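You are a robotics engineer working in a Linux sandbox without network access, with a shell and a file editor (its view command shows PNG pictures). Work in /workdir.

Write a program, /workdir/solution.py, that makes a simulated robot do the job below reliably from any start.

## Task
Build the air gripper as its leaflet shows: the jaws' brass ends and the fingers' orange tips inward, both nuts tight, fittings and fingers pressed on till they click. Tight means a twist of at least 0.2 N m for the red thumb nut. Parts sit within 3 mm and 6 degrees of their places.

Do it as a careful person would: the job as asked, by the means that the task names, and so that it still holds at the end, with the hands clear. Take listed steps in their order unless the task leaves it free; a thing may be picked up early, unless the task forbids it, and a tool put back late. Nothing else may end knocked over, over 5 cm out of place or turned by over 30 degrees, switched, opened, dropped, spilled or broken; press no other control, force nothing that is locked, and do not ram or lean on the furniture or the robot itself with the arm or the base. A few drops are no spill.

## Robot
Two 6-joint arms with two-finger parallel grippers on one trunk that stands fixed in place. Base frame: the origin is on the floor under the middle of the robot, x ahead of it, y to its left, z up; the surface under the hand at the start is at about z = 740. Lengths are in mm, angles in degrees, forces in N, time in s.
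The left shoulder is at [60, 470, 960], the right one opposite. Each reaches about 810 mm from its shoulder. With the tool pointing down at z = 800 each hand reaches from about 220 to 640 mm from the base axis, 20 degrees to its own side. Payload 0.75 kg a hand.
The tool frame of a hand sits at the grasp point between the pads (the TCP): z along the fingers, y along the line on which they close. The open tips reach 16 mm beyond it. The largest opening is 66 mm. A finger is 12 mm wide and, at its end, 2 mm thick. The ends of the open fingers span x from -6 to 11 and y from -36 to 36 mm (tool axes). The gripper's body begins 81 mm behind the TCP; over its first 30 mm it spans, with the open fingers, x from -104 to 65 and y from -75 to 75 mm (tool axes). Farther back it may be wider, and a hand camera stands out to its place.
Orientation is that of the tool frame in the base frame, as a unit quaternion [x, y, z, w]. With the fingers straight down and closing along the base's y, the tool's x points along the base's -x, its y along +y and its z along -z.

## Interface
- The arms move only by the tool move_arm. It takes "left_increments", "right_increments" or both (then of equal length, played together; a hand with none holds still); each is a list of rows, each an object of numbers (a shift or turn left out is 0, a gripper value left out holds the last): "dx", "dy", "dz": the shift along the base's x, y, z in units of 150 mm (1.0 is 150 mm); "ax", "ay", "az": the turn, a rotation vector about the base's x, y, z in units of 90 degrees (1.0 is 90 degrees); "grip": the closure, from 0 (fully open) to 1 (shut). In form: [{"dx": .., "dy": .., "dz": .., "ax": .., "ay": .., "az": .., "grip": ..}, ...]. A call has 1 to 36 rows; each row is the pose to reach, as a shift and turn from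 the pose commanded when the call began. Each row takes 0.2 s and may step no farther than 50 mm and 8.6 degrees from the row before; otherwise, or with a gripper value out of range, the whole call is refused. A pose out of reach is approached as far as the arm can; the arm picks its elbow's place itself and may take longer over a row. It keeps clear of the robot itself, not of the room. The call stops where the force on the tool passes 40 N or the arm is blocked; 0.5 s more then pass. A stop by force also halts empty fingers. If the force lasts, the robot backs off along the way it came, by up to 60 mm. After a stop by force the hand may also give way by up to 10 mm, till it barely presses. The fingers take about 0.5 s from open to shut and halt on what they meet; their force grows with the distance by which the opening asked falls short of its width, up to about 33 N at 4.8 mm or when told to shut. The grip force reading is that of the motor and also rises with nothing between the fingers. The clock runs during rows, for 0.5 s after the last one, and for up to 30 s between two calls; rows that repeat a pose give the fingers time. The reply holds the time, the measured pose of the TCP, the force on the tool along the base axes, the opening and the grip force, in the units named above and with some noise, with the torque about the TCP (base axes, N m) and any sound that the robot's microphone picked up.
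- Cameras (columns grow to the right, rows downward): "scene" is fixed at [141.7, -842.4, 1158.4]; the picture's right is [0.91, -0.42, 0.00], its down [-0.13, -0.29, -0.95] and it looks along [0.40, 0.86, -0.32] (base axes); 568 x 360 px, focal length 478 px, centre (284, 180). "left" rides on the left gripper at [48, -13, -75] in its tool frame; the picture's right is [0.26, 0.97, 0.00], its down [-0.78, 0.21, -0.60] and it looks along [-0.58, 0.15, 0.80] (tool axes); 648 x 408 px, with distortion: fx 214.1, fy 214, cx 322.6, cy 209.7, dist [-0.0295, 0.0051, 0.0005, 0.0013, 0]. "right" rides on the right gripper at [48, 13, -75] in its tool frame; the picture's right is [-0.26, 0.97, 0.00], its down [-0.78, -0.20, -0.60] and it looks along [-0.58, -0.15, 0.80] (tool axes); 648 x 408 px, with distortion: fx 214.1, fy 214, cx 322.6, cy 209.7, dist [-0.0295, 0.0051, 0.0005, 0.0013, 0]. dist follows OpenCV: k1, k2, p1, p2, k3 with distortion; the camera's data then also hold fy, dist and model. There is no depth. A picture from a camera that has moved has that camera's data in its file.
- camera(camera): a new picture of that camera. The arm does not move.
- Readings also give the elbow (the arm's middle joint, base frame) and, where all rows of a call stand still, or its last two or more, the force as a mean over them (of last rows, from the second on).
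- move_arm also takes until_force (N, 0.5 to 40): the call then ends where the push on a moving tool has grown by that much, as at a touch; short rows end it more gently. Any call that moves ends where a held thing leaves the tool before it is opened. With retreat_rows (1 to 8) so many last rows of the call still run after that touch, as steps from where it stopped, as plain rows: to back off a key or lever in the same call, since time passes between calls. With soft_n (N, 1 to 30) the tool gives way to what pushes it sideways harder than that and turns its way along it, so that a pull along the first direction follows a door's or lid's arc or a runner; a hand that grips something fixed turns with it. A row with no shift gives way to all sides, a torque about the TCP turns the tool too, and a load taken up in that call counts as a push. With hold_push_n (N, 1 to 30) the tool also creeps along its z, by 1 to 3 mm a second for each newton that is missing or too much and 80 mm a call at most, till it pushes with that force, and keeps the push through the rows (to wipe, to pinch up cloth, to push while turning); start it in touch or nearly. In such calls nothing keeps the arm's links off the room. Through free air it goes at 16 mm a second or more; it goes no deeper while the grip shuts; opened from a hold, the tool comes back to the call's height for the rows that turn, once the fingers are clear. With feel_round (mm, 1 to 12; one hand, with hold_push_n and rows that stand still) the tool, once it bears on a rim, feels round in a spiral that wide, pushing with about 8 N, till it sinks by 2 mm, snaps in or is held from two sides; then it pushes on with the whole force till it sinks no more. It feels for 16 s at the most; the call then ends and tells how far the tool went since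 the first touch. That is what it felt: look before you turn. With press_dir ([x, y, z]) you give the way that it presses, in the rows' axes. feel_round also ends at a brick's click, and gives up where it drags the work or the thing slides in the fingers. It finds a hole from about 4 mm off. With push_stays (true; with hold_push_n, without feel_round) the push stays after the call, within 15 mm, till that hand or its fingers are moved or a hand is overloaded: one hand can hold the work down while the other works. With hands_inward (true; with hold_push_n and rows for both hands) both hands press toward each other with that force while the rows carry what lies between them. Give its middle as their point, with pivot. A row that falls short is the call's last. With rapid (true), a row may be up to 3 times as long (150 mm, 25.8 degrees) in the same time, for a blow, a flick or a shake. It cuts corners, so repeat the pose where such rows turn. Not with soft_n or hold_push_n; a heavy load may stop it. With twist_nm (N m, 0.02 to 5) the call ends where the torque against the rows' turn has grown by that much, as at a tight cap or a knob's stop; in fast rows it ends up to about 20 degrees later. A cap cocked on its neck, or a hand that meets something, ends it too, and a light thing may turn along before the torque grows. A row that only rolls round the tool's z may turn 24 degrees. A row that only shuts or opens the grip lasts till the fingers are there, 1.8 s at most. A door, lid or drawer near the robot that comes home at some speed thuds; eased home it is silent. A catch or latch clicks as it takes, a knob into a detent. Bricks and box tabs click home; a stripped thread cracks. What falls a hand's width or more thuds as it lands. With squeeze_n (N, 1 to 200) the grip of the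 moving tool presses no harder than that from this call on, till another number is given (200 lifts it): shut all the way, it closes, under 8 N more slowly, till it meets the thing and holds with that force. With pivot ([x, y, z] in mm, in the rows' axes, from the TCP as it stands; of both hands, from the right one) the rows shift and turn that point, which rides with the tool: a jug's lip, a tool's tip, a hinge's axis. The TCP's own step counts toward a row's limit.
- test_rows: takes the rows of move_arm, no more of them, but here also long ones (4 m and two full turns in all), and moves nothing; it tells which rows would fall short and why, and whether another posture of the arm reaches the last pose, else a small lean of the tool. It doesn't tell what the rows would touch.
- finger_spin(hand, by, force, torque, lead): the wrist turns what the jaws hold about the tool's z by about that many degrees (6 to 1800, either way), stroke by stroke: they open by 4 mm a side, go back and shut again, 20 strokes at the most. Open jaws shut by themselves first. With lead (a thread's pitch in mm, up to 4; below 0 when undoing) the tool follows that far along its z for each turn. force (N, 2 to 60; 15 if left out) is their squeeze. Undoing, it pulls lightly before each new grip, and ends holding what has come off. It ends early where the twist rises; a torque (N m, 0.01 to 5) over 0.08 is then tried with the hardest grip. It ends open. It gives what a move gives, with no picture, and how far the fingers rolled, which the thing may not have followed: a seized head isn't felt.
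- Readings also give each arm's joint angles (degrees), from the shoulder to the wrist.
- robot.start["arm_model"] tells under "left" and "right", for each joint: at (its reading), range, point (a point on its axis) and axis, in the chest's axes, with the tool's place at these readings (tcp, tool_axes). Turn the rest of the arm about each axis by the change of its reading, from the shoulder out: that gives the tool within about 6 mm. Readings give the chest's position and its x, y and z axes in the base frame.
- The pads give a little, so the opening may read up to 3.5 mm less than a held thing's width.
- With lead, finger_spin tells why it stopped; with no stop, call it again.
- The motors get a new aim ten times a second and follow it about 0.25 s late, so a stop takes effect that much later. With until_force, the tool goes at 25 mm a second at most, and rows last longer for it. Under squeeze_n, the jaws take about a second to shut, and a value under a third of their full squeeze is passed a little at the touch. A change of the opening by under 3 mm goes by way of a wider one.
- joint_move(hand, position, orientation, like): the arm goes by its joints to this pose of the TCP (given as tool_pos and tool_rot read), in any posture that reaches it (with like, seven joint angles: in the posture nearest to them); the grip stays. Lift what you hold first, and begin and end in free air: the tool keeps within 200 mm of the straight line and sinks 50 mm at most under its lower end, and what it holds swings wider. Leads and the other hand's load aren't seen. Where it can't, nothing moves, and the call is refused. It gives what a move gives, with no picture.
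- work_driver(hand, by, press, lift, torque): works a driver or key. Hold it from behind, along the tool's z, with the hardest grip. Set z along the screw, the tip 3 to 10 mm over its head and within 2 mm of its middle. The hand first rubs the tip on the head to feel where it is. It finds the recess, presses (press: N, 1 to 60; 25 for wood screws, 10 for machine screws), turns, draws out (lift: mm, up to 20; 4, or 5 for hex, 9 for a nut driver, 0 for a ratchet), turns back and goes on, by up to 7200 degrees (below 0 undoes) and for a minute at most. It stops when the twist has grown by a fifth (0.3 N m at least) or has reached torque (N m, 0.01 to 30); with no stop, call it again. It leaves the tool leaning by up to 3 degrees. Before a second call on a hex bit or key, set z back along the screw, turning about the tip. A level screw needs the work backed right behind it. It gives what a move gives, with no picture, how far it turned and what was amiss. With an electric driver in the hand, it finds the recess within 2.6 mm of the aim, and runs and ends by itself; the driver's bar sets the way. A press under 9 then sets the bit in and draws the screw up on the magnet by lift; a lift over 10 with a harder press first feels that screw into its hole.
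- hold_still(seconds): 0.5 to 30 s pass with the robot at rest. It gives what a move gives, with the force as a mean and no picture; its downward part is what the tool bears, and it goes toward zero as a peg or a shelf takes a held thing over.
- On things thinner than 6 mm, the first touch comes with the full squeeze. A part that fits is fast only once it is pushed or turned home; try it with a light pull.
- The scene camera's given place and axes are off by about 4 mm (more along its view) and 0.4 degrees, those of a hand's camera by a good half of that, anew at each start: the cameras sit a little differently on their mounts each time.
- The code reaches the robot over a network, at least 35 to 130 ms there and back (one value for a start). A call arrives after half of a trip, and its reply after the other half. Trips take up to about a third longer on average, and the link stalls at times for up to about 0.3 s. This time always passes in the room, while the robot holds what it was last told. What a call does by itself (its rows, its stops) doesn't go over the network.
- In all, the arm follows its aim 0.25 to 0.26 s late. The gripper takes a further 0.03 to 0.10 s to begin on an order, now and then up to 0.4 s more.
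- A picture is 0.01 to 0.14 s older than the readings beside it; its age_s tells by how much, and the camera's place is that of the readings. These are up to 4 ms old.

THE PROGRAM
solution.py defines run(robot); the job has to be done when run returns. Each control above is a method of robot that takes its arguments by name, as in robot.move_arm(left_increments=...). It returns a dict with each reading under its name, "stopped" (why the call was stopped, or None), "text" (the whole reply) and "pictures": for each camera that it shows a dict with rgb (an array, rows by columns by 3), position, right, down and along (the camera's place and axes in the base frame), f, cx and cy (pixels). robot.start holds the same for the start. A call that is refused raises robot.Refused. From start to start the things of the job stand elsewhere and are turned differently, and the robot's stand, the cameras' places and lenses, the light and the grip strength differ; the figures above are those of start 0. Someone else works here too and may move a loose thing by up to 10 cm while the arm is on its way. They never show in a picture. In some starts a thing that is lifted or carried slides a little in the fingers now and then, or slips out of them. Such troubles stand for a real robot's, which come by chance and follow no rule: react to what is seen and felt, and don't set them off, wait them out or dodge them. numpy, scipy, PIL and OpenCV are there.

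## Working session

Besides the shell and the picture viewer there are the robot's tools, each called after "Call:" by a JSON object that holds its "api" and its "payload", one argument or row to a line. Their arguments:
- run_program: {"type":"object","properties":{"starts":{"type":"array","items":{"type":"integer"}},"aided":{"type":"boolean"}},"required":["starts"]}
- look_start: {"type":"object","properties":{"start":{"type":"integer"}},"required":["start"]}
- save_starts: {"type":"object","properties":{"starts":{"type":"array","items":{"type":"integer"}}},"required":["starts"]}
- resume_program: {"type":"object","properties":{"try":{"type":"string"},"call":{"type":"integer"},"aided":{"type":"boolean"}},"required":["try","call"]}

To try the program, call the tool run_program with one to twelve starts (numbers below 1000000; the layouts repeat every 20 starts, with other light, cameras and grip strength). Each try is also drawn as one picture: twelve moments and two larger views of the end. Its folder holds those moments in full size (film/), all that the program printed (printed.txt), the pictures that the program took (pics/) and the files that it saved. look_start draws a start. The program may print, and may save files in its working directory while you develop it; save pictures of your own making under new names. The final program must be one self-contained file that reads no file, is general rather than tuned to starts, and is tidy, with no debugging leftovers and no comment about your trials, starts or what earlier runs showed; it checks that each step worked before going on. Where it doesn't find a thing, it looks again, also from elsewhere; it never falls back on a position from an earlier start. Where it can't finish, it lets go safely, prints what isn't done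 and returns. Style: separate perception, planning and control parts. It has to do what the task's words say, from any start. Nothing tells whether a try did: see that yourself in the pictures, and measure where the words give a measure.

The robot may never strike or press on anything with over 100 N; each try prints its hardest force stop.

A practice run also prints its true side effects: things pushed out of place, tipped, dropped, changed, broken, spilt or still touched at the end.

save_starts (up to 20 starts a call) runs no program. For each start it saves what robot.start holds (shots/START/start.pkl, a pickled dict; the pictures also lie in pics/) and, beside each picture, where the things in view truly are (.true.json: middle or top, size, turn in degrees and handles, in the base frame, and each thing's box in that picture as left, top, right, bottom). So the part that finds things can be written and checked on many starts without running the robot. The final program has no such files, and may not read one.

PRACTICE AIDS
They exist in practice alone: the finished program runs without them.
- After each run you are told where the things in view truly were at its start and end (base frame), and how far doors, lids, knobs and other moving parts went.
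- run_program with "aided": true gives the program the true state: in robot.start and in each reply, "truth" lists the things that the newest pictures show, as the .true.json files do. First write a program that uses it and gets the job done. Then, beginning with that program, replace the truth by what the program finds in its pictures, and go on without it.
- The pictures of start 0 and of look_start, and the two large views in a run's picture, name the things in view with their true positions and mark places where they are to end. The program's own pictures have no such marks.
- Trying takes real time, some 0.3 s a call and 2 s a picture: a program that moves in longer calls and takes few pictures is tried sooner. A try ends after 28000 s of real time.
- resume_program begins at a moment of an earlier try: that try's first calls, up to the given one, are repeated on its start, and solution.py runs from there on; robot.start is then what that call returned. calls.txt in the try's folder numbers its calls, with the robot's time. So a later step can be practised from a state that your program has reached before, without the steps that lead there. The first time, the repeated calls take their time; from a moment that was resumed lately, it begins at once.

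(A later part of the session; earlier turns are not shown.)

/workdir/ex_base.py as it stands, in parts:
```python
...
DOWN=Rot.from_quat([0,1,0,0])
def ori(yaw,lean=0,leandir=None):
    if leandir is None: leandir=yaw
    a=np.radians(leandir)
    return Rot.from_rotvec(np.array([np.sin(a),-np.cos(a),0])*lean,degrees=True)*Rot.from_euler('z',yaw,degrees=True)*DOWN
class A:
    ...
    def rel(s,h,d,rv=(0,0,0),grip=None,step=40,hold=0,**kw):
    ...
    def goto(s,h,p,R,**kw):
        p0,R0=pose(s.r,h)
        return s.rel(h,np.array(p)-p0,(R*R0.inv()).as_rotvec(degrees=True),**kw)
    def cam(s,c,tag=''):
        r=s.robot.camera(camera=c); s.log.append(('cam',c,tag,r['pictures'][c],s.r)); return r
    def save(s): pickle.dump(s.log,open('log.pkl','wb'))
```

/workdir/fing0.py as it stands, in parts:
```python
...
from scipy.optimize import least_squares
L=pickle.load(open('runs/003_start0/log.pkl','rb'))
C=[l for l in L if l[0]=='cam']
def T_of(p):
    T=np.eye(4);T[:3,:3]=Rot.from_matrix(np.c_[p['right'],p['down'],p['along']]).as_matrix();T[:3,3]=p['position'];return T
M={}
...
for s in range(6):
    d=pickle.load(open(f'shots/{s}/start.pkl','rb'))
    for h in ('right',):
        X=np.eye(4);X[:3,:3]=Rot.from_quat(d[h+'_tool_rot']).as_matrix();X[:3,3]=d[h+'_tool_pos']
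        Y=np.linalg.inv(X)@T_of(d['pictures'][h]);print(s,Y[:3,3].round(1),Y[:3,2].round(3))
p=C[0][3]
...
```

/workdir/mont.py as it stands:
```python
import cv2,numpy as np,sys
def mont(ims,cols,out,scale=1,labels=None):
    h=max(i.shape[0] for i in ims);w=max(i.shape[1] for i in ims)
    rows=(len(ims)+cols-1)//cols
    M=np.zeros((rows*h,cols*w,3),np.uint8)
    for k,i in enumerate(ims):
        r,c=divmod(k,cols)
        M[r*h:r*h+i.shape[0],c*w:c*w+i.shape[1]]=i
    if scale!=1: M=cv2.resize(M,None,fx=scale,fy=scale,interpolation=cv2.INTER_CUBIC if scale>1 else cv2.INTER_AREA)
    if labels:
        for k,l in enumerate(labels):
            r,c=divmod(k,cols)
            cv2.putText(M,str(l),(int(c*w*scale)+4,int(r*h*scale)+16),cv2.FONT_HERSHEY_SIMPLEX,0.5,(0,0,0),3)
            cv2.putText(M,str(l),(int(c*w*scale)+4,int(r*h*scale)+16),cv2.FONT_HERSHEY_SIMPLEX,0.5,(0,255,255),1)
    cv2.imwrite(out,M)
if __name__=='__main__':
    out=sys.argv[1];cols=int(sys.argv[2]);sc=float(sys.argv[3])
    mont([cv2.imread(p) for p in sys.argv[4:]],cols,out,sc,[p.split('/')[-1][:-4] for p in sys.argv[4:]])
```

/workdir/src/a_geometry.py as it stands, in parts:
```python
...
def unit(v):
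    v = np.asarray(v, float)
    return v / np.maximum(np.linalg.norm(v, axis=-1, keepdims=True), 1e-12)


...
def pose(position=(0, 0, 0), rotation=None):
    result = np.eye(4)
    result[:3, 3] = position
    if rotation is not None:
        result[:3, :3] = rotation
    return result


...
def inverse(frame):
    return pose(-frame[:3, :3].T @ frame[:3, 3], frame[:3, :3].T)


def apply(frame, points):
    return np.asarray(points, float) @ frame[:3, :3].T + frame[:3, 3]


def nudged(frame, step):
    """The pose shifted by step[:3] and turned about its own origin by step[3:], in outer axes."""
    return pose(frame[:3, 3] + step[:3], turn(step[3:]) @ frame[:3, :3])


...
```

View /workdir/v/a.png

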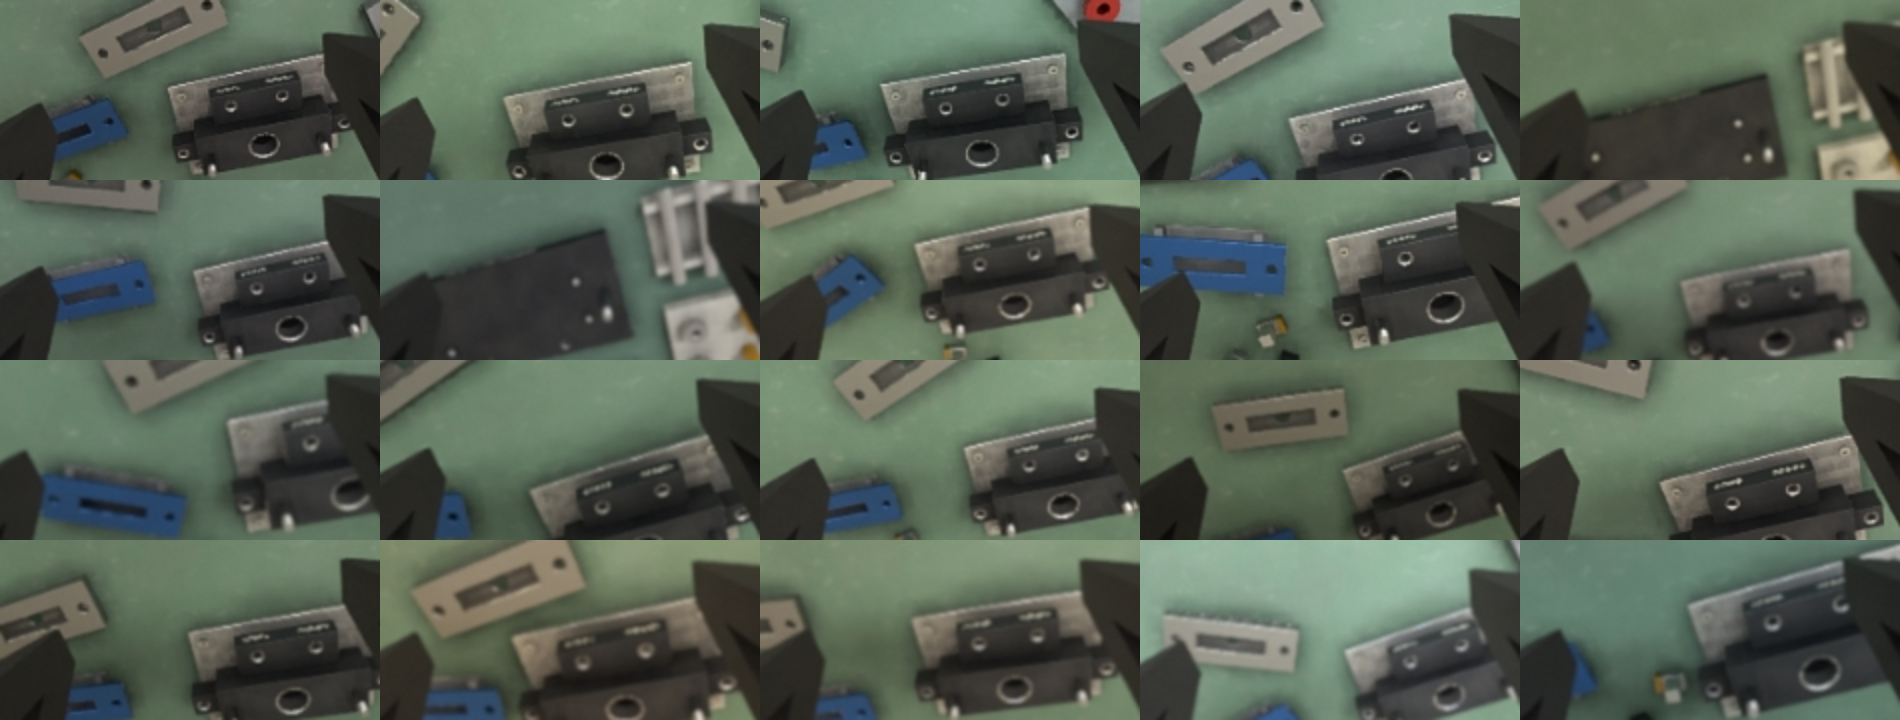

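```bash
cd /workdir; cat > src/b_shapes.py <<'EOF'


# ======================================================================================
# Perception: shapes
# ======================================================================================

STUFFS = ("any", "mat", "grey", "black", "steel", "bright", "blue", "red", "orange", "gold", "dim")
EDGE_SPACING = 2.0


def rectangle(x0, x1, y0, y1):
    return np.array([(x0, y0), (x1, y0), (x1, y1), (x0, y1)], float)


def circle(radius, x=0.0, y=0.0, corners=24):
    angles = np.arange(corners) * 2 * np.pi / corners
    radius = radius * 2 / (1 + np.cos(np.pi / corners))
    return np.c_[x + radius * np.cos(angles), y + radius * np.sin(angles)]


def at_height(outline, z):
    return np.c_[outline, np.full(len(outline), float(z))]


class Shape:
    """A rigid thing made of convex solids and flat markings, with sample points on its edges.

    An edge sample has two faces, each with a normal, a direction into the face and a stuff.
    """

    def __init__(self):
        self.solids = []
        self.rows = []
        self.table = None

    def add_edge(self, start, end, first, second, smooth=False):
        """first and second are (normal, a point inside the face, stuff)."""
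        length = np.linalg.norm(end - start)
        count = max(1, int(round(length / EDGE_SPACING)))
        tangent = (end - start) / length
        faces = []
        for normal, inside, stuff in (first, second):
            inward = inside - start
            faces += [*normal, *unit(inward - (inward @ tangent) * tangent), STUFFS.index(stuff)]
        for k in range(count):
            point = start + (k + 0.5) / count * (end - start)
            self.rows.append([*point, *tangent, length / count, smooth, *faces])
        self.table = None

    def solid(self, lower, upper, side, top=None, edges=("upper", "side", "lower")):
        """The convex solid between two anticlockwise outlines in space."""
        count = len(lower)
        caps = {"lower": (-UP, lower.mean(0), side), "upper": (UP, upper.mean(0), top or side)}
        walls = []
        for k in range(count):
            quad = np.array([lower[k], lower[(k + 1) % count], upper[(k + 1) % count], upper[k]])
            walls.append((unit(np.cross(quad[2] - quad[0], quad[3] - quad[1])), quad.mean(0), side))
        for k in range(count):
            for name, outline in (("lower", lower), ("upper", upper)):
                if name in edges:
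                    self.add_edge(outline[k], outline[(k + 1) % count], caps[name], walls[k])
            if "side" in edges:
                self.add_edge(lower[k], upper[k], walls[k - 1], walls[k], smooth=count > 8)
        planes = np.array([[*normal, normal @ point] for normal, point, _ in [*walls, *caps.values()]])
        self.solids.append((planes, np.r_[lower, upper]))
        return self

    def prism(self, outline, z0, z1, side, top=None, **options):
        return self.solid(at_height(outline, z0), at_height(outline, z1), side, top, **options)

    def mark(self, outline, z, inside, outside):
        """The rim of a hole or a patch on a face that looks up."""
        points = at_height(outline, z)
        middle = points.mean(0)
        for start, end in zip(points, np.roll(points, -1, 0)):
            self.add_edge(start, end, (UP, middle, inside), (UP, start + end - middle, outside))
        return self

    def include(self, other, place, edges=True):
        """Adds another shape at a pose; without edges it only hides what is behind it."""
        rotation = place[:3, :3]
        for planes, corners in other.solids:
            normals = planes[:, :3] @ rotation.T
            self.solids.append((np.c_[normals, planes[:, 3] + normals @ place[:3, 3]], apply(place, corners)))
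        if edges:
            rows = np.array(other.rows)
            for first in (0, 3, 8, 11, 15, 18):
                rows[:, first:first + 3] = rows[:, first:first + 3] @ rotation.T
            rows[:, :3] += place[:3, 3]
            self.rows += rows.tolist()
            self.table = None
        return self

    def hides(self, points, eye):
        """Which of the points lie behind a solid when seen from the eye."""
        rays = eye - points
        starts = points + 0.25 * unit(rays)
        hidden = np.zeros(len(points), bool)
        for planes, _ in self.solids:
            outside = starts @ planes[:, :3].T - planes[:, 3] + 0.03
            slope = rays @ planes[:, :3].T
            with np.errstate(divide="ignore", invalid="ignore"):
                crossing = -outside / slope
            enter = np.where(slope < 0, crossing, 0).max(1).clip(0)
            leave = np.where(slope >= 0, crossing, 1).min(1)
            hidden |= enter < leave
        return hidden

    def facing(self, eye):
        """Edge samples that show from the eye: index, direction into the near face and the two stuffs.

        The second stuff is negative where it is the background, which should differ from the first.
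        """
        if self.table is None:
            self.table = np.array(self.rows)
        table = self.table
        rays = unit(eye - table[:, :3])
        first, second = (rays * table[:, 8:11]).sum(1), (rays * table[:, 15:18]).sum(1)
        smooth = table[:, 7] > 0
        shown = np.where(smooth, first * second < 0, np.maximum(first, second) > 0.08)
        index = np.flatnonzero(shown)
        index = index[~self.hides(table[index, :3], eye)]
        swap = (second > first)[index]
        near = np.where(swap[:, None], table[index, 15:22], table[index, 8:15])
        far = np.where(swap, table[index, 14], table[index, 21])
        outline = np.minimum(first, second)[index] < 0.08
        across = unit(np.cross(table[index, 3:6], rays[index]))
        sign = np.where(smooth[index], -(across * near[:, :3]).sum(1), (across * near[:, 3:6]).sum(1))
        stuff = near[:, 6].astype(int)
        return index, across * np.sign(sign)[:, None], stuff, np.where(outline, -stuff, far).astype(int)
EOF
cat > src/d_vision.py <<'EOF'


# ======================================================================================
# Perception: pictures and fitting
# ======================================================================================

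MAT_COLOUR = np.array([100.0, 130.0, 105.0])
SIDE_OFFSET = 1.7


def soft(value, threshold, width):
    """A soft step from 0 to 1 where the value passes the threshold."""
    return np.clip(0.5 + (value - threshold) / (2 * width), 0, 1)


def sample(image, pixels, interpolation=cv2.INTER_LINEAR):
    flat = np.ascontiguousarray(pixels, np.float32).reshape(-1, pixels.shape[-2], 2)
    values = cv2.remap(image, flat, None, interpolation, borderMode=cv2.BORDER_REPLICATE)
    return values.reshape(pixels.shape[:-1] + image.shape[2:])


class Picture:
    """A picture with its lens, its colours balanced on the green mat and sorted into stuffs."""

    def __init__(self, shot):
        self.focal = np.array([shot["f"], shot.get("fy", shot["f"])], float)
        self.centre = np.array([shot["cx"], shot["cy"]], float) - 0.5
        self.distortion = np.array(shot.get("dist", np.zeros(5)), float)
        axes = Rotation.from_matrix(np.c_[shot["right"], shot["down"], shot["along"]]).as_matrix()
        self.told_pose = pose(shot["position"], axes)
        self.rgb = self.balanced(np.asarray(shot["rgb"], np.float32))
        self.size = np.array(self.rgb.shape[1::-1])
        self.free = np.ones(self.rgb.shape[:2], np.uint8)
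        self.stuffs = self.sorted_colours()
        self.slopes = {}

    @staticmethod
    def balanced(rgb):
        logs = np.log(cv2.blur(rgb, (5, 5))[::3, ::3].reshape(-1, 3) + 4)
        colour = np.c_[logs[:, 0] - logs[:, 1], logs[:, 2] - logs[:, 1]]
        green = (colour.sum(1) < -0.24) & (np.abs(colour[:, 0] - colour[:, 1]) < 0.55) & (logs[:, 1] > 3.9)
        if green.sum() < 100:
            return rgb
        green &= np.abs(colour - np.median(colour[green], 0)).max(1) < 0.1
        return rgb * (MAT_COLOUR / (np.exp(np.median(logs[green], 0)) - 4)).astype(np.float32)

    def sorted_colours(self):
        logs = np.log(cv2.GaussianBlur(self.rgb, (0, 0), 0.6) + 6)
        redness, warmth = logs[..., 0] - logs[..., 1], logs[..., 0] - logs[..., 2]
        light = logs.mean(2) - np.log(MAT_COLOUR + 6).mean()
        plain = soft(-np.abs(warmth), -0.5, 0.15) * soft(-redness, -0.35, 0.1)
        maps = {
            "any": np.ones_like(light),
            "mat": plain * soft(-redness, 0.13, 0.05),
            "grey": plain * soft(redness, -0.13, 0.05) * soft(light, -0.75, 0.2),
            "black": plain * soft(-light, 0.3, 0.2) * np.maximum(soft(redness, -0.17, 0.05), soft(-light, 0.9, 0.2)),
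            "steel": plain,
            "bright": plain * soft(redness, -0.15, 0.06) * soft(light, -0.45, 0.25),
            "blue": soft(-warmth, 0.5, 0.15),
            "red": soft(redness, 0.6, 0.15) * soft(redness - 0.62 * warmth, 0.0, 0.1),
            "orange": soft(warmth, 0.8, 0.2) * soft(redness, 0.42, 0.08) * soft(0.62 * warmth - redness, 0.0, 0.1),
            "gold": soft(warmth, 0.65, 0.2) * soft(-redness, -0.5, 0.08),
            "dim": soft(-light, 0.1, 0.4),
        }
        return np.stack([maps[name] for name in STUFFS]).astype(np.float32)

    def stuff(self, name):
        return self.stuffs[STUFFS.index(name)] * self.free

    def project(self, points):
        """Pixels of points in the camera's frame."""
        flat = points[..., :2] / np.maximum(points[..., 2:], 1.0)
        k1, k2, p1, p2, _ = self.distortion
        x, y = flat[..., 0], flat[..., 1]
        r2 = np.minimum(x * x + y * y, 5.0)
        grow = 1 + k1 * r2 + k2 * r2 * r2
        bent = np.stack([x * grow + 2 * p1 * x * y + p2 * (r2 + 2 * x * x),
                         y * grow + p1 * (r2 + 2 * y * y) + 2 * p2 * x * y], -1)
        return bent * self.focal + self.centre

    def pixel_slopes(self, points):
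        """How the pixels move with the points, (n, 2, 3)."""
        base = self.project(points)
        return np.stack([(self.project(points + 0.01 * axis) - base) / 0.01 for axis in np.eye(3)], -1)

    def rays(self, pixels):
        lens = np.array([[self.focal[0], 0, self.centre[0]], [0, self.focal[1], self.centre[1]], [0, 0, 1]])
        flat = cv2.undistortPoints(np.asarray(pixels, float).reshape(-1, 1, 2), lens, self.distortion)[:, 0]
        return np.c_[flat, np.ones(len(flat))]

    def on_level(self, camera, pixels, z):
        """Where the rays of the pixels meet the level z."""
        rays = self.rays(pixels) @ camera[:3, :3].T
        return camera[:3, 3] + rays * ((z - camera[2, 3]) / np.minimum(rays[:, 2], -1e-3))[:, None]

    def cover(self, hulls, margin):
        """Marks the convex hulls of point sets in the camera's frame as not to be looked at."""
        for points in hulls:
            hull = cv2.convexHull(np.round(self.project(points)).astype(np.int32))
            cv2.fillConvexPoly(self.free, hull, 0)
            cv2.polylines(self.free, [hull], True, 0, 2 * margin)

    def is_free(self, pixels):
        inside = ((pixels > 3) & (pixels < self.size - 4)).all(-1)
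        spots = np.clip(np.round(pixels).astype(int), 0, self.size - 1)
        return inside & (self.free[spots[..., 1], spots[..., 0]] > 0)

    def likeness(self, stuffs, pixels):
        """How well the pixels (m, n, 2) look like the n stuffs; a negative stuff means any other."""
        spots = np.clip(np.round(pixels).astype(int), 0, self.size - 1)
        value = self.stuffs[np.abs(stuffs), spots[..., 1], spots[..., 0]]
        telling = ~np.isin(-stuffs, (STUFFS.index("steel"), STUFFS.index("dim")))
        return np.where(stuffs >= 0, 0.1 + 0.9 * value, 1 - 0.7 * value * telling)

    def sides_agree(self, edges, pixels, offset):
        return (self.likeness(edges.inner, pixels - offset * edges.normal)
                * self.likeness(edges.outer, pixels + offset * edges.normal))

    def edge_strength(self, edges, pixels, blur):
        """Coarse evidence, from 0 to 1, for the edges at the pixels (m, n, 2)."""
        if blur not in self.slopes:
            smooth = cv2.GaussianBlur(self.rgb, (0, 0), blur)
            scale = blur / (smooth.mean(2, keepdims=True) + 30)
            dy, dx = (np.gradient(smooth, axis=axis) * scale for axis in (0, 1))
            self.slopes[blur] = np.dstack([(dx * dx).sum(2), 2 * (dx * dy).sum(2), (dy * dy).sum(2)])
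        nx, ny = edges.normal[..., 0], edges.normal[..., 1]
        slope = np.sqrt((sample(self.slopes[blur], pixels) * np.stack([nx * nx, nx * ny, ny * ny], -1)).sum(-1).clip(0))
        return slope / (slope + 0.12) * self.sides_agree(edges, pixels, SIDE_OFFSET + 0.4 * blur)

    def edge_peaks(self, edges, reach):
        """Offsets along each edge's normal, within reach, at which there is an edge, and their scores."""
        steps = np.arange(-reach - 1.5, reach + 1.51, 0.5)
        lines = edges.pixel + steps[:, None, None] * edges.normal
        along = edges.normal[:, ::-1] * (1, -1)
        profile = sum(sample(self.rgb, lines + shift * along, cv2.INTER_CUBIC) for shift in (-0.8, 0, 0.8)) / 3
        slope = np.linalg.norm(ndimage.gaussian_filter1d(profile, 1.1, axis=0, order=1), axis=-1) * 2
        before, here, after = slope[1:-3], slope[2:-2], slope[3:-1]
        peak = (here > before) & (here >= after)
        offsets = steps[2:-2, None] + np.where(peak, 0.25 * (before - after) / np.minimum(before + after - 2 * here, -1e-6), 0)
        contrast = here / (profile[2:-2].mean(-1) + 30)
        scores = contrast ** 2 / (contrast ** 2 + 0.07 ** 2) * (0.6 + 0.4 * contrast / (contrast + 0.3))
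        return offsets, scores * peak * self.sides_agree(edges, lines[2:-2], SIDE_OFFSET) * self.is_free(lines[2:-2])


class Edges:
    """The edge samples of a shape that a picture should show, for a pose of the shape in the camera's frame."""

    def __init__(self, picture, shape, seen_at, screens=(), most=700):
        eye = inverse(seen_at)[:3, 3]
        index, inward, inner, outer = shape.facing(eye)
        table = shape.table[index]
        points = apply(seen_at, table[:, :3])
        keep = picture.is_free(picture.project(points)) & (points[:, 2] > 20)
        for other, other_at in screens:
            back = inverse(other_at)
            keep[keep] = ~other.hides(apply(back, points[keep]), back[:3, 3])
        keep = np.flatnonzero(keep)
        stride = len(keep) // most + 1
        keep = keep[::stride]
        self.local, self.inner, self.outer = table[keep, :3], inner[keep], outer[keep]
        points = points[keep]
        slopes = picture.pixel_slopes(points) @ seen_at[:3, :3]
        along = np.einsum("nij,nj->ni", slopes, table[keep, 3:6])
        normal = unit(along[:, ::-1] * (1, -1))
        into = (np.einsum("nij,nj->ni", slopes, inward[keep]) * normal).sum(1)
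        self.normal = normal * np.where(into > 0, -1, 1)[:, None]
        self.pixel = picture.project(points)
        self.weight = np.minimum(np.linalg.norm(along, axis=1) * table[keep, 6] * stride / 3, 1)

    def __len__(self):
        return len(self.local)


class Estimate:
    """A pose with the covariance of the step that would nudge it onto the truth."""

    def __init__(self, frame, spread, shape=None):
        self.pose = frame
        self.covariance = np.diag(np.square(spread)) if np.ndim(spread) == 1 else np.array(spread)
        self.shape = shape
        self.support = 0.0
        self.evidence = 0.0

    def spread(self):
        return np.sqrt(np.diag(self.covariance))


def best_of(picture, shape, seen_at, candidates, penalties=0.0, screens=(), blur=1.2):
    """Scores of poses (m, 4, 4) in the camera's frame that are all near enough to seen_at to show the same edges."""
    edges = Edges(picture, shape, seen_at, screens, most=260)
    if len(edges) < 6:
        return np.zeros(len(candidates))
    points = edges.local @ candidates[:, :3, :3].transpose(0, 2, 1) + candidates[:, None, :3, 3]
    pixels = picture.project(points)
    strength = np.where(picture.is_free(pixels), picture.edge_strength(edges, pixels, blur), 0.12)
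    return strength @ edges.weight / (edges.weight.sum() + 2) - penalties


def fit(picture, camera, things, screens=(), reaches=(5, 3, 2, 1.5), noise=0.8, start=None):
    """Refines the camera and the things together on the picture's edges.

    The given estimates are the priors, start may give other poses to begin from, and screens are
    (shape, pose) that hide edges. Returns new estimates, the camera's first; a thing's support is
    the share of its edges that was found.
    """
    priors = [camera, *things]
    poses = list(start or [prior.pose for prior in priors])
    size = 6 * len(priors)
    information = np.zeros((size, size))
    for k, prior in enumerate(priors):
        information[6 * k:6 * k + 6, 6 * k:6 * k + 6] = np.linalg.inv(prior.covariance + 1e-8 * np.eye(6))
    system, found = information, {}
    for reach in reaches:
        view = inverse(poses[0])
        blockers = [(shape, view @ place) for shape, place in screens]
        blockers += [(thing.shape, view @ place) for thing, place in zip(things, poses[1:])]
        seen = {}
        for k, thing in enumerate(things, 1):
            own = len(screens) + k - 1
            edges = Edges(picture, thing.shape, view @ poses[k], blockers[:own] + blockers[own + 1:])
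            if len(edges):
                seen[k] = (edges, *picture.edge_peaks(edges, reach))
        for width in (0.7 * reach, 0.5 * reach, 0.4 * reach, 0.4 * reach):
            system = information.copy()
            pull = information @ np.concatenate([gap(prior.pose, now) for prior, now in zip(priors, poses)])
            view = inverse(poses[0])
            for k, (edges, offsets, scores) in seen.items():
                points = apply(poses[k], edges.local)
                misses = offsets - ((picture.project(apply(view, points)) - edges.pixel) * edges.normal).sum(1)
                merits = scores * np.exp(-0.5 * (misses / width) ** 2)
                chosen = merits.argmax(0), np.arange(len(edges))
                miss, weight = misses[chosen], merits[chosen] * edges.weight
                slope = np.einsum("ni,nij->nj", edges.normal, picture.pixel_slopes(apply(view, points))) @ view[:3, :3]
                rows = np.zeros((len(edges), size))
                for block, sign in ((0, -1), (k, 1)):
                    lever = np.radians(np.cross(points - poses[block][:3, 3], slope))
                    rows[:, 6 * block:6 * block + 6] = sign * np.c_[slope, lever]
                system += (rows.T * weight) @ rows / noise ** 2
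                pull += rows.T @ (weight * miss) / noise ** 2
                found[k] = (weight.sum(), edges.weight.sum())
            step = np.linalg.solve(system, pull)
            poses = [nudged(now, step[6 * k:6 * k + 6]) for k, now in enumerate(poses)]
    covariance = np.linalg.inv(system)
    results = []
    for k, prior in enumerate(priors):
        result = Estimate(poses[k], covariance[6 * k:6 * k + 6, 6 * k:6 * k + 6], prior.shape)
        result.evidence, expected = found.get(k, (0.0, 0.0))
        result.support = result.evidence / (expected + 1)
        results.append(result)
    return results
EOF
cat > dev.py <<'EOF'
import pickle,glob,sys,os,json,time
import numpy as np,cv2
from mont import mont
np.set_printoptions(precision=2,suppress=True,linewidth=170)
def load_src(names=None):
    for f in sorted(glob.glob('/workdir/src/*.py')):
        if names is None or os.path.basename(f)[0] in names:
            exec(compile(open(f).read(),f,'exec'),globals())
load_src(os.environ.get('SRC'))
def draw(pic,items,scale=2,box=None,img=None,masked=True):
    """items: (shape, pose in camera frame)"""
    im=np.clip(255*(np.clip(pic.rgb,0,None)/255.)**0.8,0,255).astype(np.uint8)[:,:,::-1].copy()
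    if masked: im[pic.free==0]=(im[pic.free==0]*0.7+np.array([40,0,0])).astype(np.uint8)
    E=[Edges(pic,s,T,[o for j,o in enumerate(items) if j!=i],most=3000) for i,(s,T) in enumerate(items)]
    if box is None: box=(0,0,*pic.size)
    if isinstance(box,(int,float)):
        P=np.concatenate([e.pixel for e in E]+[np.zeros((0,2))]); c=(P.min(0)+P.max(0))/2 if len(P) else pic.size/2
        c=np.clip(c,box,pic.size-box).astype(int); box=(c[0]-box,c[1]-box,c[0]+box,c[1]+box)
    x0,y0,x1,y1=[int(b) for b in box]
    im=cv2.resize(im[y0:y1,x0:x1],None,fx=scale,fy=scale,interpolation=cv2.INTER_CUBIC)
    for e in E:
        if not len(e): continue
        off,sc=pic.edge_peaks(e,1.5); m=(sc*np.exp(-.5*(off/.6)**2)).max(0)
        for p,q in zip(e.pixel,m):
            cv2.circle(im,(int((p[0]-x0+.5)*scale*16-8),int((p[1]-y0+.5)*scale*16-8)),14,(0,255,0) if q>.3 else (255,0,255),-1,cv2.LINE_AA,4)
    return im
def fit_dims(build,dims,views,free,iters=4,reach=3,verbose=True,sig=3.0):
    """views: list of (pic, pose of the shape in cam frame, prior spread6); fits dims + per view poses"""
    dims=dict(dims);Ts=[v[1] for v in views];n=len(free);d0=np.array([dims[k] for k in free])
    for it in range(iters):
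        rc=max(1.5,reach*(0.75**it));S=build(dims);S.facing(np.array([0,0,500.]))
        D=[]
        for k in free:
            for e in (1e-3,-1e-3):
                S2=build({**dims,k:dims[k]+e});t=np.array(S2.rows)
                if t.shape==S.table.shape: break
            D.append((t[:,:3]-S.table[:,:3])/e if t.shape==S.table.shape else 0*S.table[:,:3])
        D=np.array(D);key={}
        for i,p in enumerate(S.table[:,:3]): key[tuple(p)]=i
        N=n+6*len(views);H=np.zeros((N,N));g=np.zeros(N);H[:n,:n]=np.eye(n)/sig**2;g[:n]=(d0-np.array([dims[k] for k in free]))/sig**2;sup=[]
        for j,(pic,T0,sp) in enumerate(views):
            T=Ts[j];e=Edges(pic,S,T,most=3000);sl=slice(n+6*j,n+6*j+6)
            H[sl,sl]+=np.diag(1/np.square(sp));g[sl]+=gap(T0,T)/np.square(sp)
            if not len(e): sup.append(0);continue
            idx=[key[tuple(p)] for p in e.local]
            off,sc=pic.edge_peaks(e,rc);m=sc*np.exp(-.5*(off/(.5*rc))**2);ch=m.argmax(0),np.arange(len(e));r=off[ch];w=m[ch]*e.weight
            P=apply(T,e.local);s=np.einsum('ni,nij->nj',e.normal,pic.pixel_slopes(P))
            J=np.zeros((len(e),N));J[:,:n]=np.einsum('knj,nj->nk',D[:,idx],s@T[:3,:3]);J[:,sl]=np.c_[s,np.radians(np.cross(P-T[:3,3],s))]
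            H+=(J.T*w)@J/.6**2;g+=J.T@(w*r)/.6**2;sup.append(w.sum()/e.weight.sum())
        x=np.linalg.solve(H,g)
        for i,k in enumerate(free): dims[k]+=x[i]
        Ts=[nudged(T,x[n+6*j:n+6*j+6]) for j,T in enumerate(Ts)]
    sd=np.sqrt(np.diag(np.linalg.inv(H)))[:n]
    if verbose: print({k:f'{dims[k]:.2f}±{s:.2f}' for k,s in zip(free,sd)},np.round(sup,2))
    return dims,Ts
EOF
cat > fing1.py <<'EOF'
from dev import *
from scipy.optimize import least_squares
L=pickle.load(open('runs/003_start0/log.pkl','rb'));C=[l for l in L if l[0]=='cam']
MOUNT={'right':pose((47.7,12.8,-74.4),Rotation.from_matrix([[-.2548,-.7757,-.5774],[.967,-.2043,-.1523],[0,-.5972,.8021]]).as_matrix())}
MOUNT['left']=np.diag([1,-1,1,1.])@MOUNT['right']@np.diag([-1,1,1,1.])
views=[]
for s in range(20):
    d=pickle.load(open(f'shots/{s}/start.pkl','rb'))
    for h in ('left','right'): views.append((Picture(d['pictures'][h]),h,66.,(s,h)))
for c in C[:23]+C[25:33]: views.append((Picture(c[3]),c[1],c[4][c[1]+'_grip_width'],('r',c[1])))
d0=dict(ax=6.5,az=14,ay=0.5,bx=-3.5,bz=14,cx=-10,ox=19,oy=22)
def build(d,w):
    S=Shape()
    for s in (1,-1):
        f=lambda x,y,z:np.array([x,s*(y+w/2),z],float)
        A,A2,B,Cc,O=f(d['ax'],0,d['az']),f(d['ax'],d['ay'],d['az']),f(d['bx'],0,d['bz']),f(d['cx'],0,-35),f(d['ox'],d['oy'],-40)
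        mid=f(5,3,-15)
        def line(p,q,t0,t1,n):
            S.add_edge(p+t0*(q-p),p+t1*(q-p),(n,mid,'black'),(-n,mid,'black'))
        line(A,B,.12,.88,np.array([0,-s,0.]));line(B,Cc,.04,1,np.array([0,-s,0.]));line(A2,O,.03,.6,unit([1,0,.2]))
    return S
offs={v[3]:np.zeros(6) for v in views}
def camT(v): return nudged(MOUNT[v[1]],offs[v[3]])
for v in views:
    if v[3][0]=='r' and offs[v[3]].any(): continue
    S=build(d0,v[2]);g=np.arange(-9,9.1,1)
    cand=np.array([inverse(nudged(MOUNT[v[1]],np.r_[MOUNT[v[1]][:3,:3]@[a,b,c],0,0,0])) for a in g for b in g for c in (-8,-6,-4,-2,0,2,4,6,8)])
    sc=best_of(v[0],S,inverse(MOUNT[v[1]]),cand)
    offs[v[3]]=gap(inverse(cand[sc.argmax()]),MOUNT[v[1]])
keys=list(offs);free=list(d0);d=dict(d0)
for rc in (5,4,3,2,2,1.5,1.5):
    n=len(free);N=n+6*len(keys);H=np.zeros((N,N));g=np.zeros(N);H[:n,:n]=np.eye(n)/25;sup=[]
    sp=np.array([2.5,2.5,2.5,.3,.3,.3])
    for j,k in enumerate(keys):
        sl=slice(n+6*j,n+6*j+6);H[sl,sl]+=np.diag(1/sp**2);g[sl]-=offs[k]/sp**2
    for v in views:
        pic=v[0];S=build(d,v[2]);Tc=camT(v);T=inverse(Tc);e=Edges(pic,S,T);j=keys.index(v[3]);sl=slice(n+6*j,n+6*j+6)
        key={tuple(p):i for i,p in enumerate(S.table[:,:3])};idx=[key[tuple(p)] for p in e.local]
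        D=np.array([(np.array(build({**d,k:d[k]+1e-4},v[2]).rows)[:,:3]-S.table[:,:3])/1e-4 for k in free])
        off,sc=pic.edge_peaks(e,rc);m=sc*np.exp(-.5*(off/(.5*rc))**2);ch=m.argmax(0),np.arange(len(e));r=off[ch];w=m[ch]*e.weight
        s=np.einsum('ni,nij->nj',e.normal,pic.pixel_slopes(apply(T,e.local)))@T[:3,:3]
        J=np.zeros((len(e),N));J[:,:n]=np.einsum('knj,nj->nk',D[:,idx],s);J[:,sl]=-np.c_[s,np.radians(np.cross(e.local-Tc[:3,3],s))]
        H+=(J.T*w)@J/.5**2;g+=J.T@(w*r)/.5**2;sup.append(w.sum()/e.weight.sum())
    x=np.linalg.solve(H,g)
    for i,k in enumerate(free): d[k]+=x[i]
    for j,k in enumerate(keys): offs[k]=offs[k]+x[n+6*j:n+6*j+6]
print({k:round(float(v),2) for k,v in d.items()},np.sqrt(np.diag(np.linalg.inv(H)))[:n]);print(np.round(sup,2))
O=np.array([offs[k] for k in keys]);print(O.mean(0),O.std(0),np.abs(O).max(0));print(O[:2],O[-2:])
pickle.dump(offs,open('offs.pkl','wb'))
mont([draw(v[0],[(build(d,v[2]),inverse(camT(v)))],1.6,(170,130,470,300)) for v in views[6:14]+views[40:48]],4,'v/a.png')
EOF
python3 fing1.py
```

```text
{'ax': 8.87, 'az': 17.23, 'ay': -1.91, 'bx': -2.08, 'bz': 17.37, 'cx': -10.69, 'ox': 23.78, 'oy': 11.79} [0.4  0.39 0.28 0.39 0.4  0.39 0.42 0.42]
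[0.78 0.75 0.76 0.78 0.68 0.75 0.78 0.76 0.72 0.65 0.69 0.71 0.82 0.62 0.76 0.68 0.8  0.68 0.76 0.68 0.79 0.58 0.72 0.65 0.7  0.67 0.79 0.69 0.73 0.76 0.78 0.71 0.76
 0.6  0.73 0.63 0.8  0.62 0.82 0.54 0.6  0.01 0.08 0.13 0.25 0.72 0.71 0.78 0.59 0.67 0.68 0.71 0.75 0.74 0.68 0.75 0.73 0.69 0.59 0.61 0.72 0.69 0.8  0.76 0.74 0.6
 0.59 0.64 0.55 0.77 0.76]
[-0.   -0.16  0.    0.04 -0.    0.03] [1.3  2.75 2.39 1.41 0.21 0.12] [3.39 5.44 6.8  1.8  0.65 0.28]
[[ 1.35  0.97 -2.53  1.55  0.09 -0.02]
 [ 0.97 -1.86  2.18 -1.41  0.33 -0.08]] [[ 0.95 -2.43  1.96 -1.71  0.42 -0.28]
 [ 1.23  1.48 -2.65  1.8   0.21  0.13]]
```

View /workdir/v/a.png

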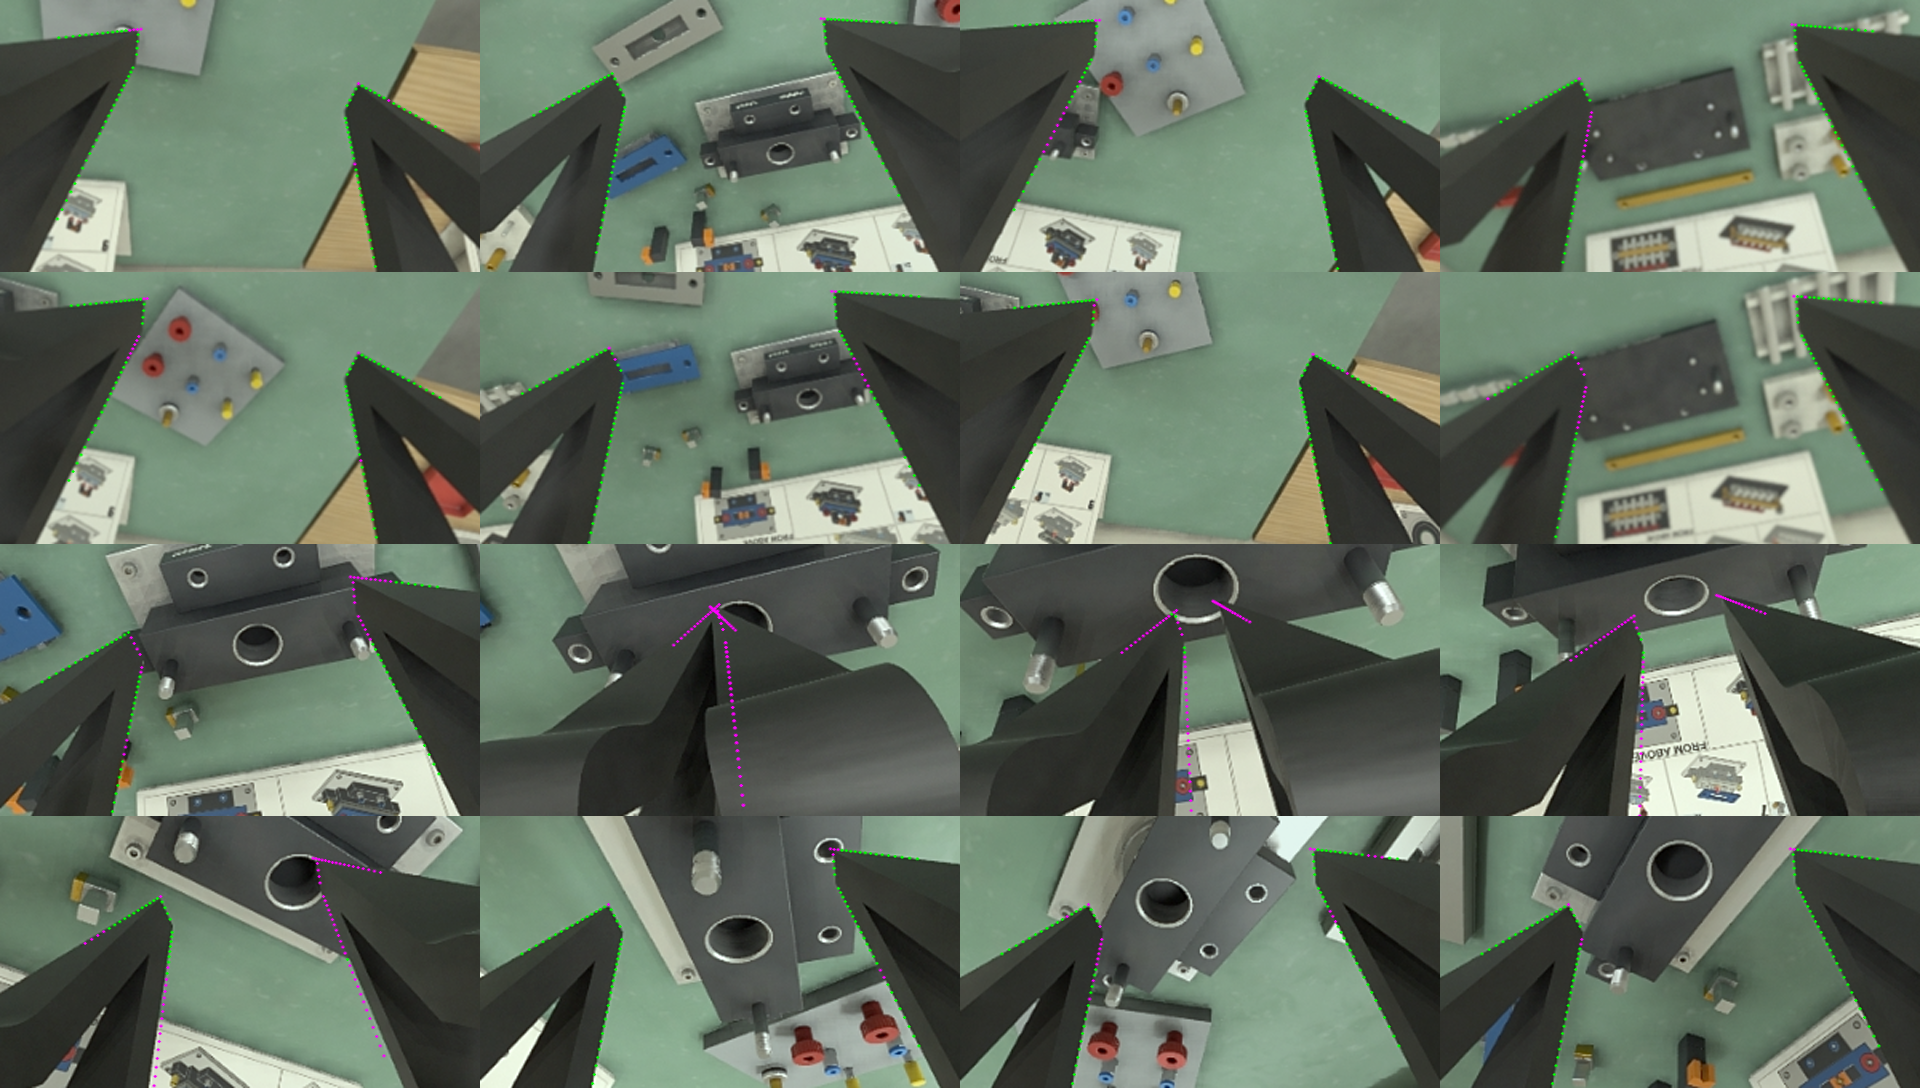

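```bash
cd /workdir; cat ex_base.py > solution.py; cat >> solution.py <<'EOF'
def run(robot):
    a=A(robot); a.quiet=True
    t0=time.time()
    def view(h,p,yaw,lean=0,ld=None,tag='',**kw):
        r=a.goto(h,p,ori(yaw,lean,ld),hold=1,**kw); a.cam(h,tag)
        if r['stopped']: print(p,r['stopped'])
    view('left',[400,110,940],0,tag='kit')
    view('left',[430,90,860],-30,tag='kit')
    view('left',[330,330,830],0,tag='fing')
    for g in (.3,.6,.8): 
        a.rel('left',[0,0,0],grip=g,hold=1); a.cam('left','fing')
    a.goto('left',[250,330,1000],DOWN,grip=0)
    a.goto('right',[330,-200,1020],DOWN)
    view('right',[420,-130,940],0,tag='body')
    view('right',[480,-120,880],0,5,tag='body')
    view('right',[400,-300,940],0,tag='loose')
    view('right',[560,-300,940],0,tag='loose')
    view('right',[600,-260,880],20,10,tag='loose')
    a.goto('right',[400,-200,940],DOWN)
    view('right',[290,-100,860],0,tag='fing')
    for g in (.3,.6,.8): 
        a.rel('right',[0,0,0],grip=g,hold=1); a.cam('right','fing')
    a.save(); print(time.time()-t0)
EOF
```

```text
(no output)
```

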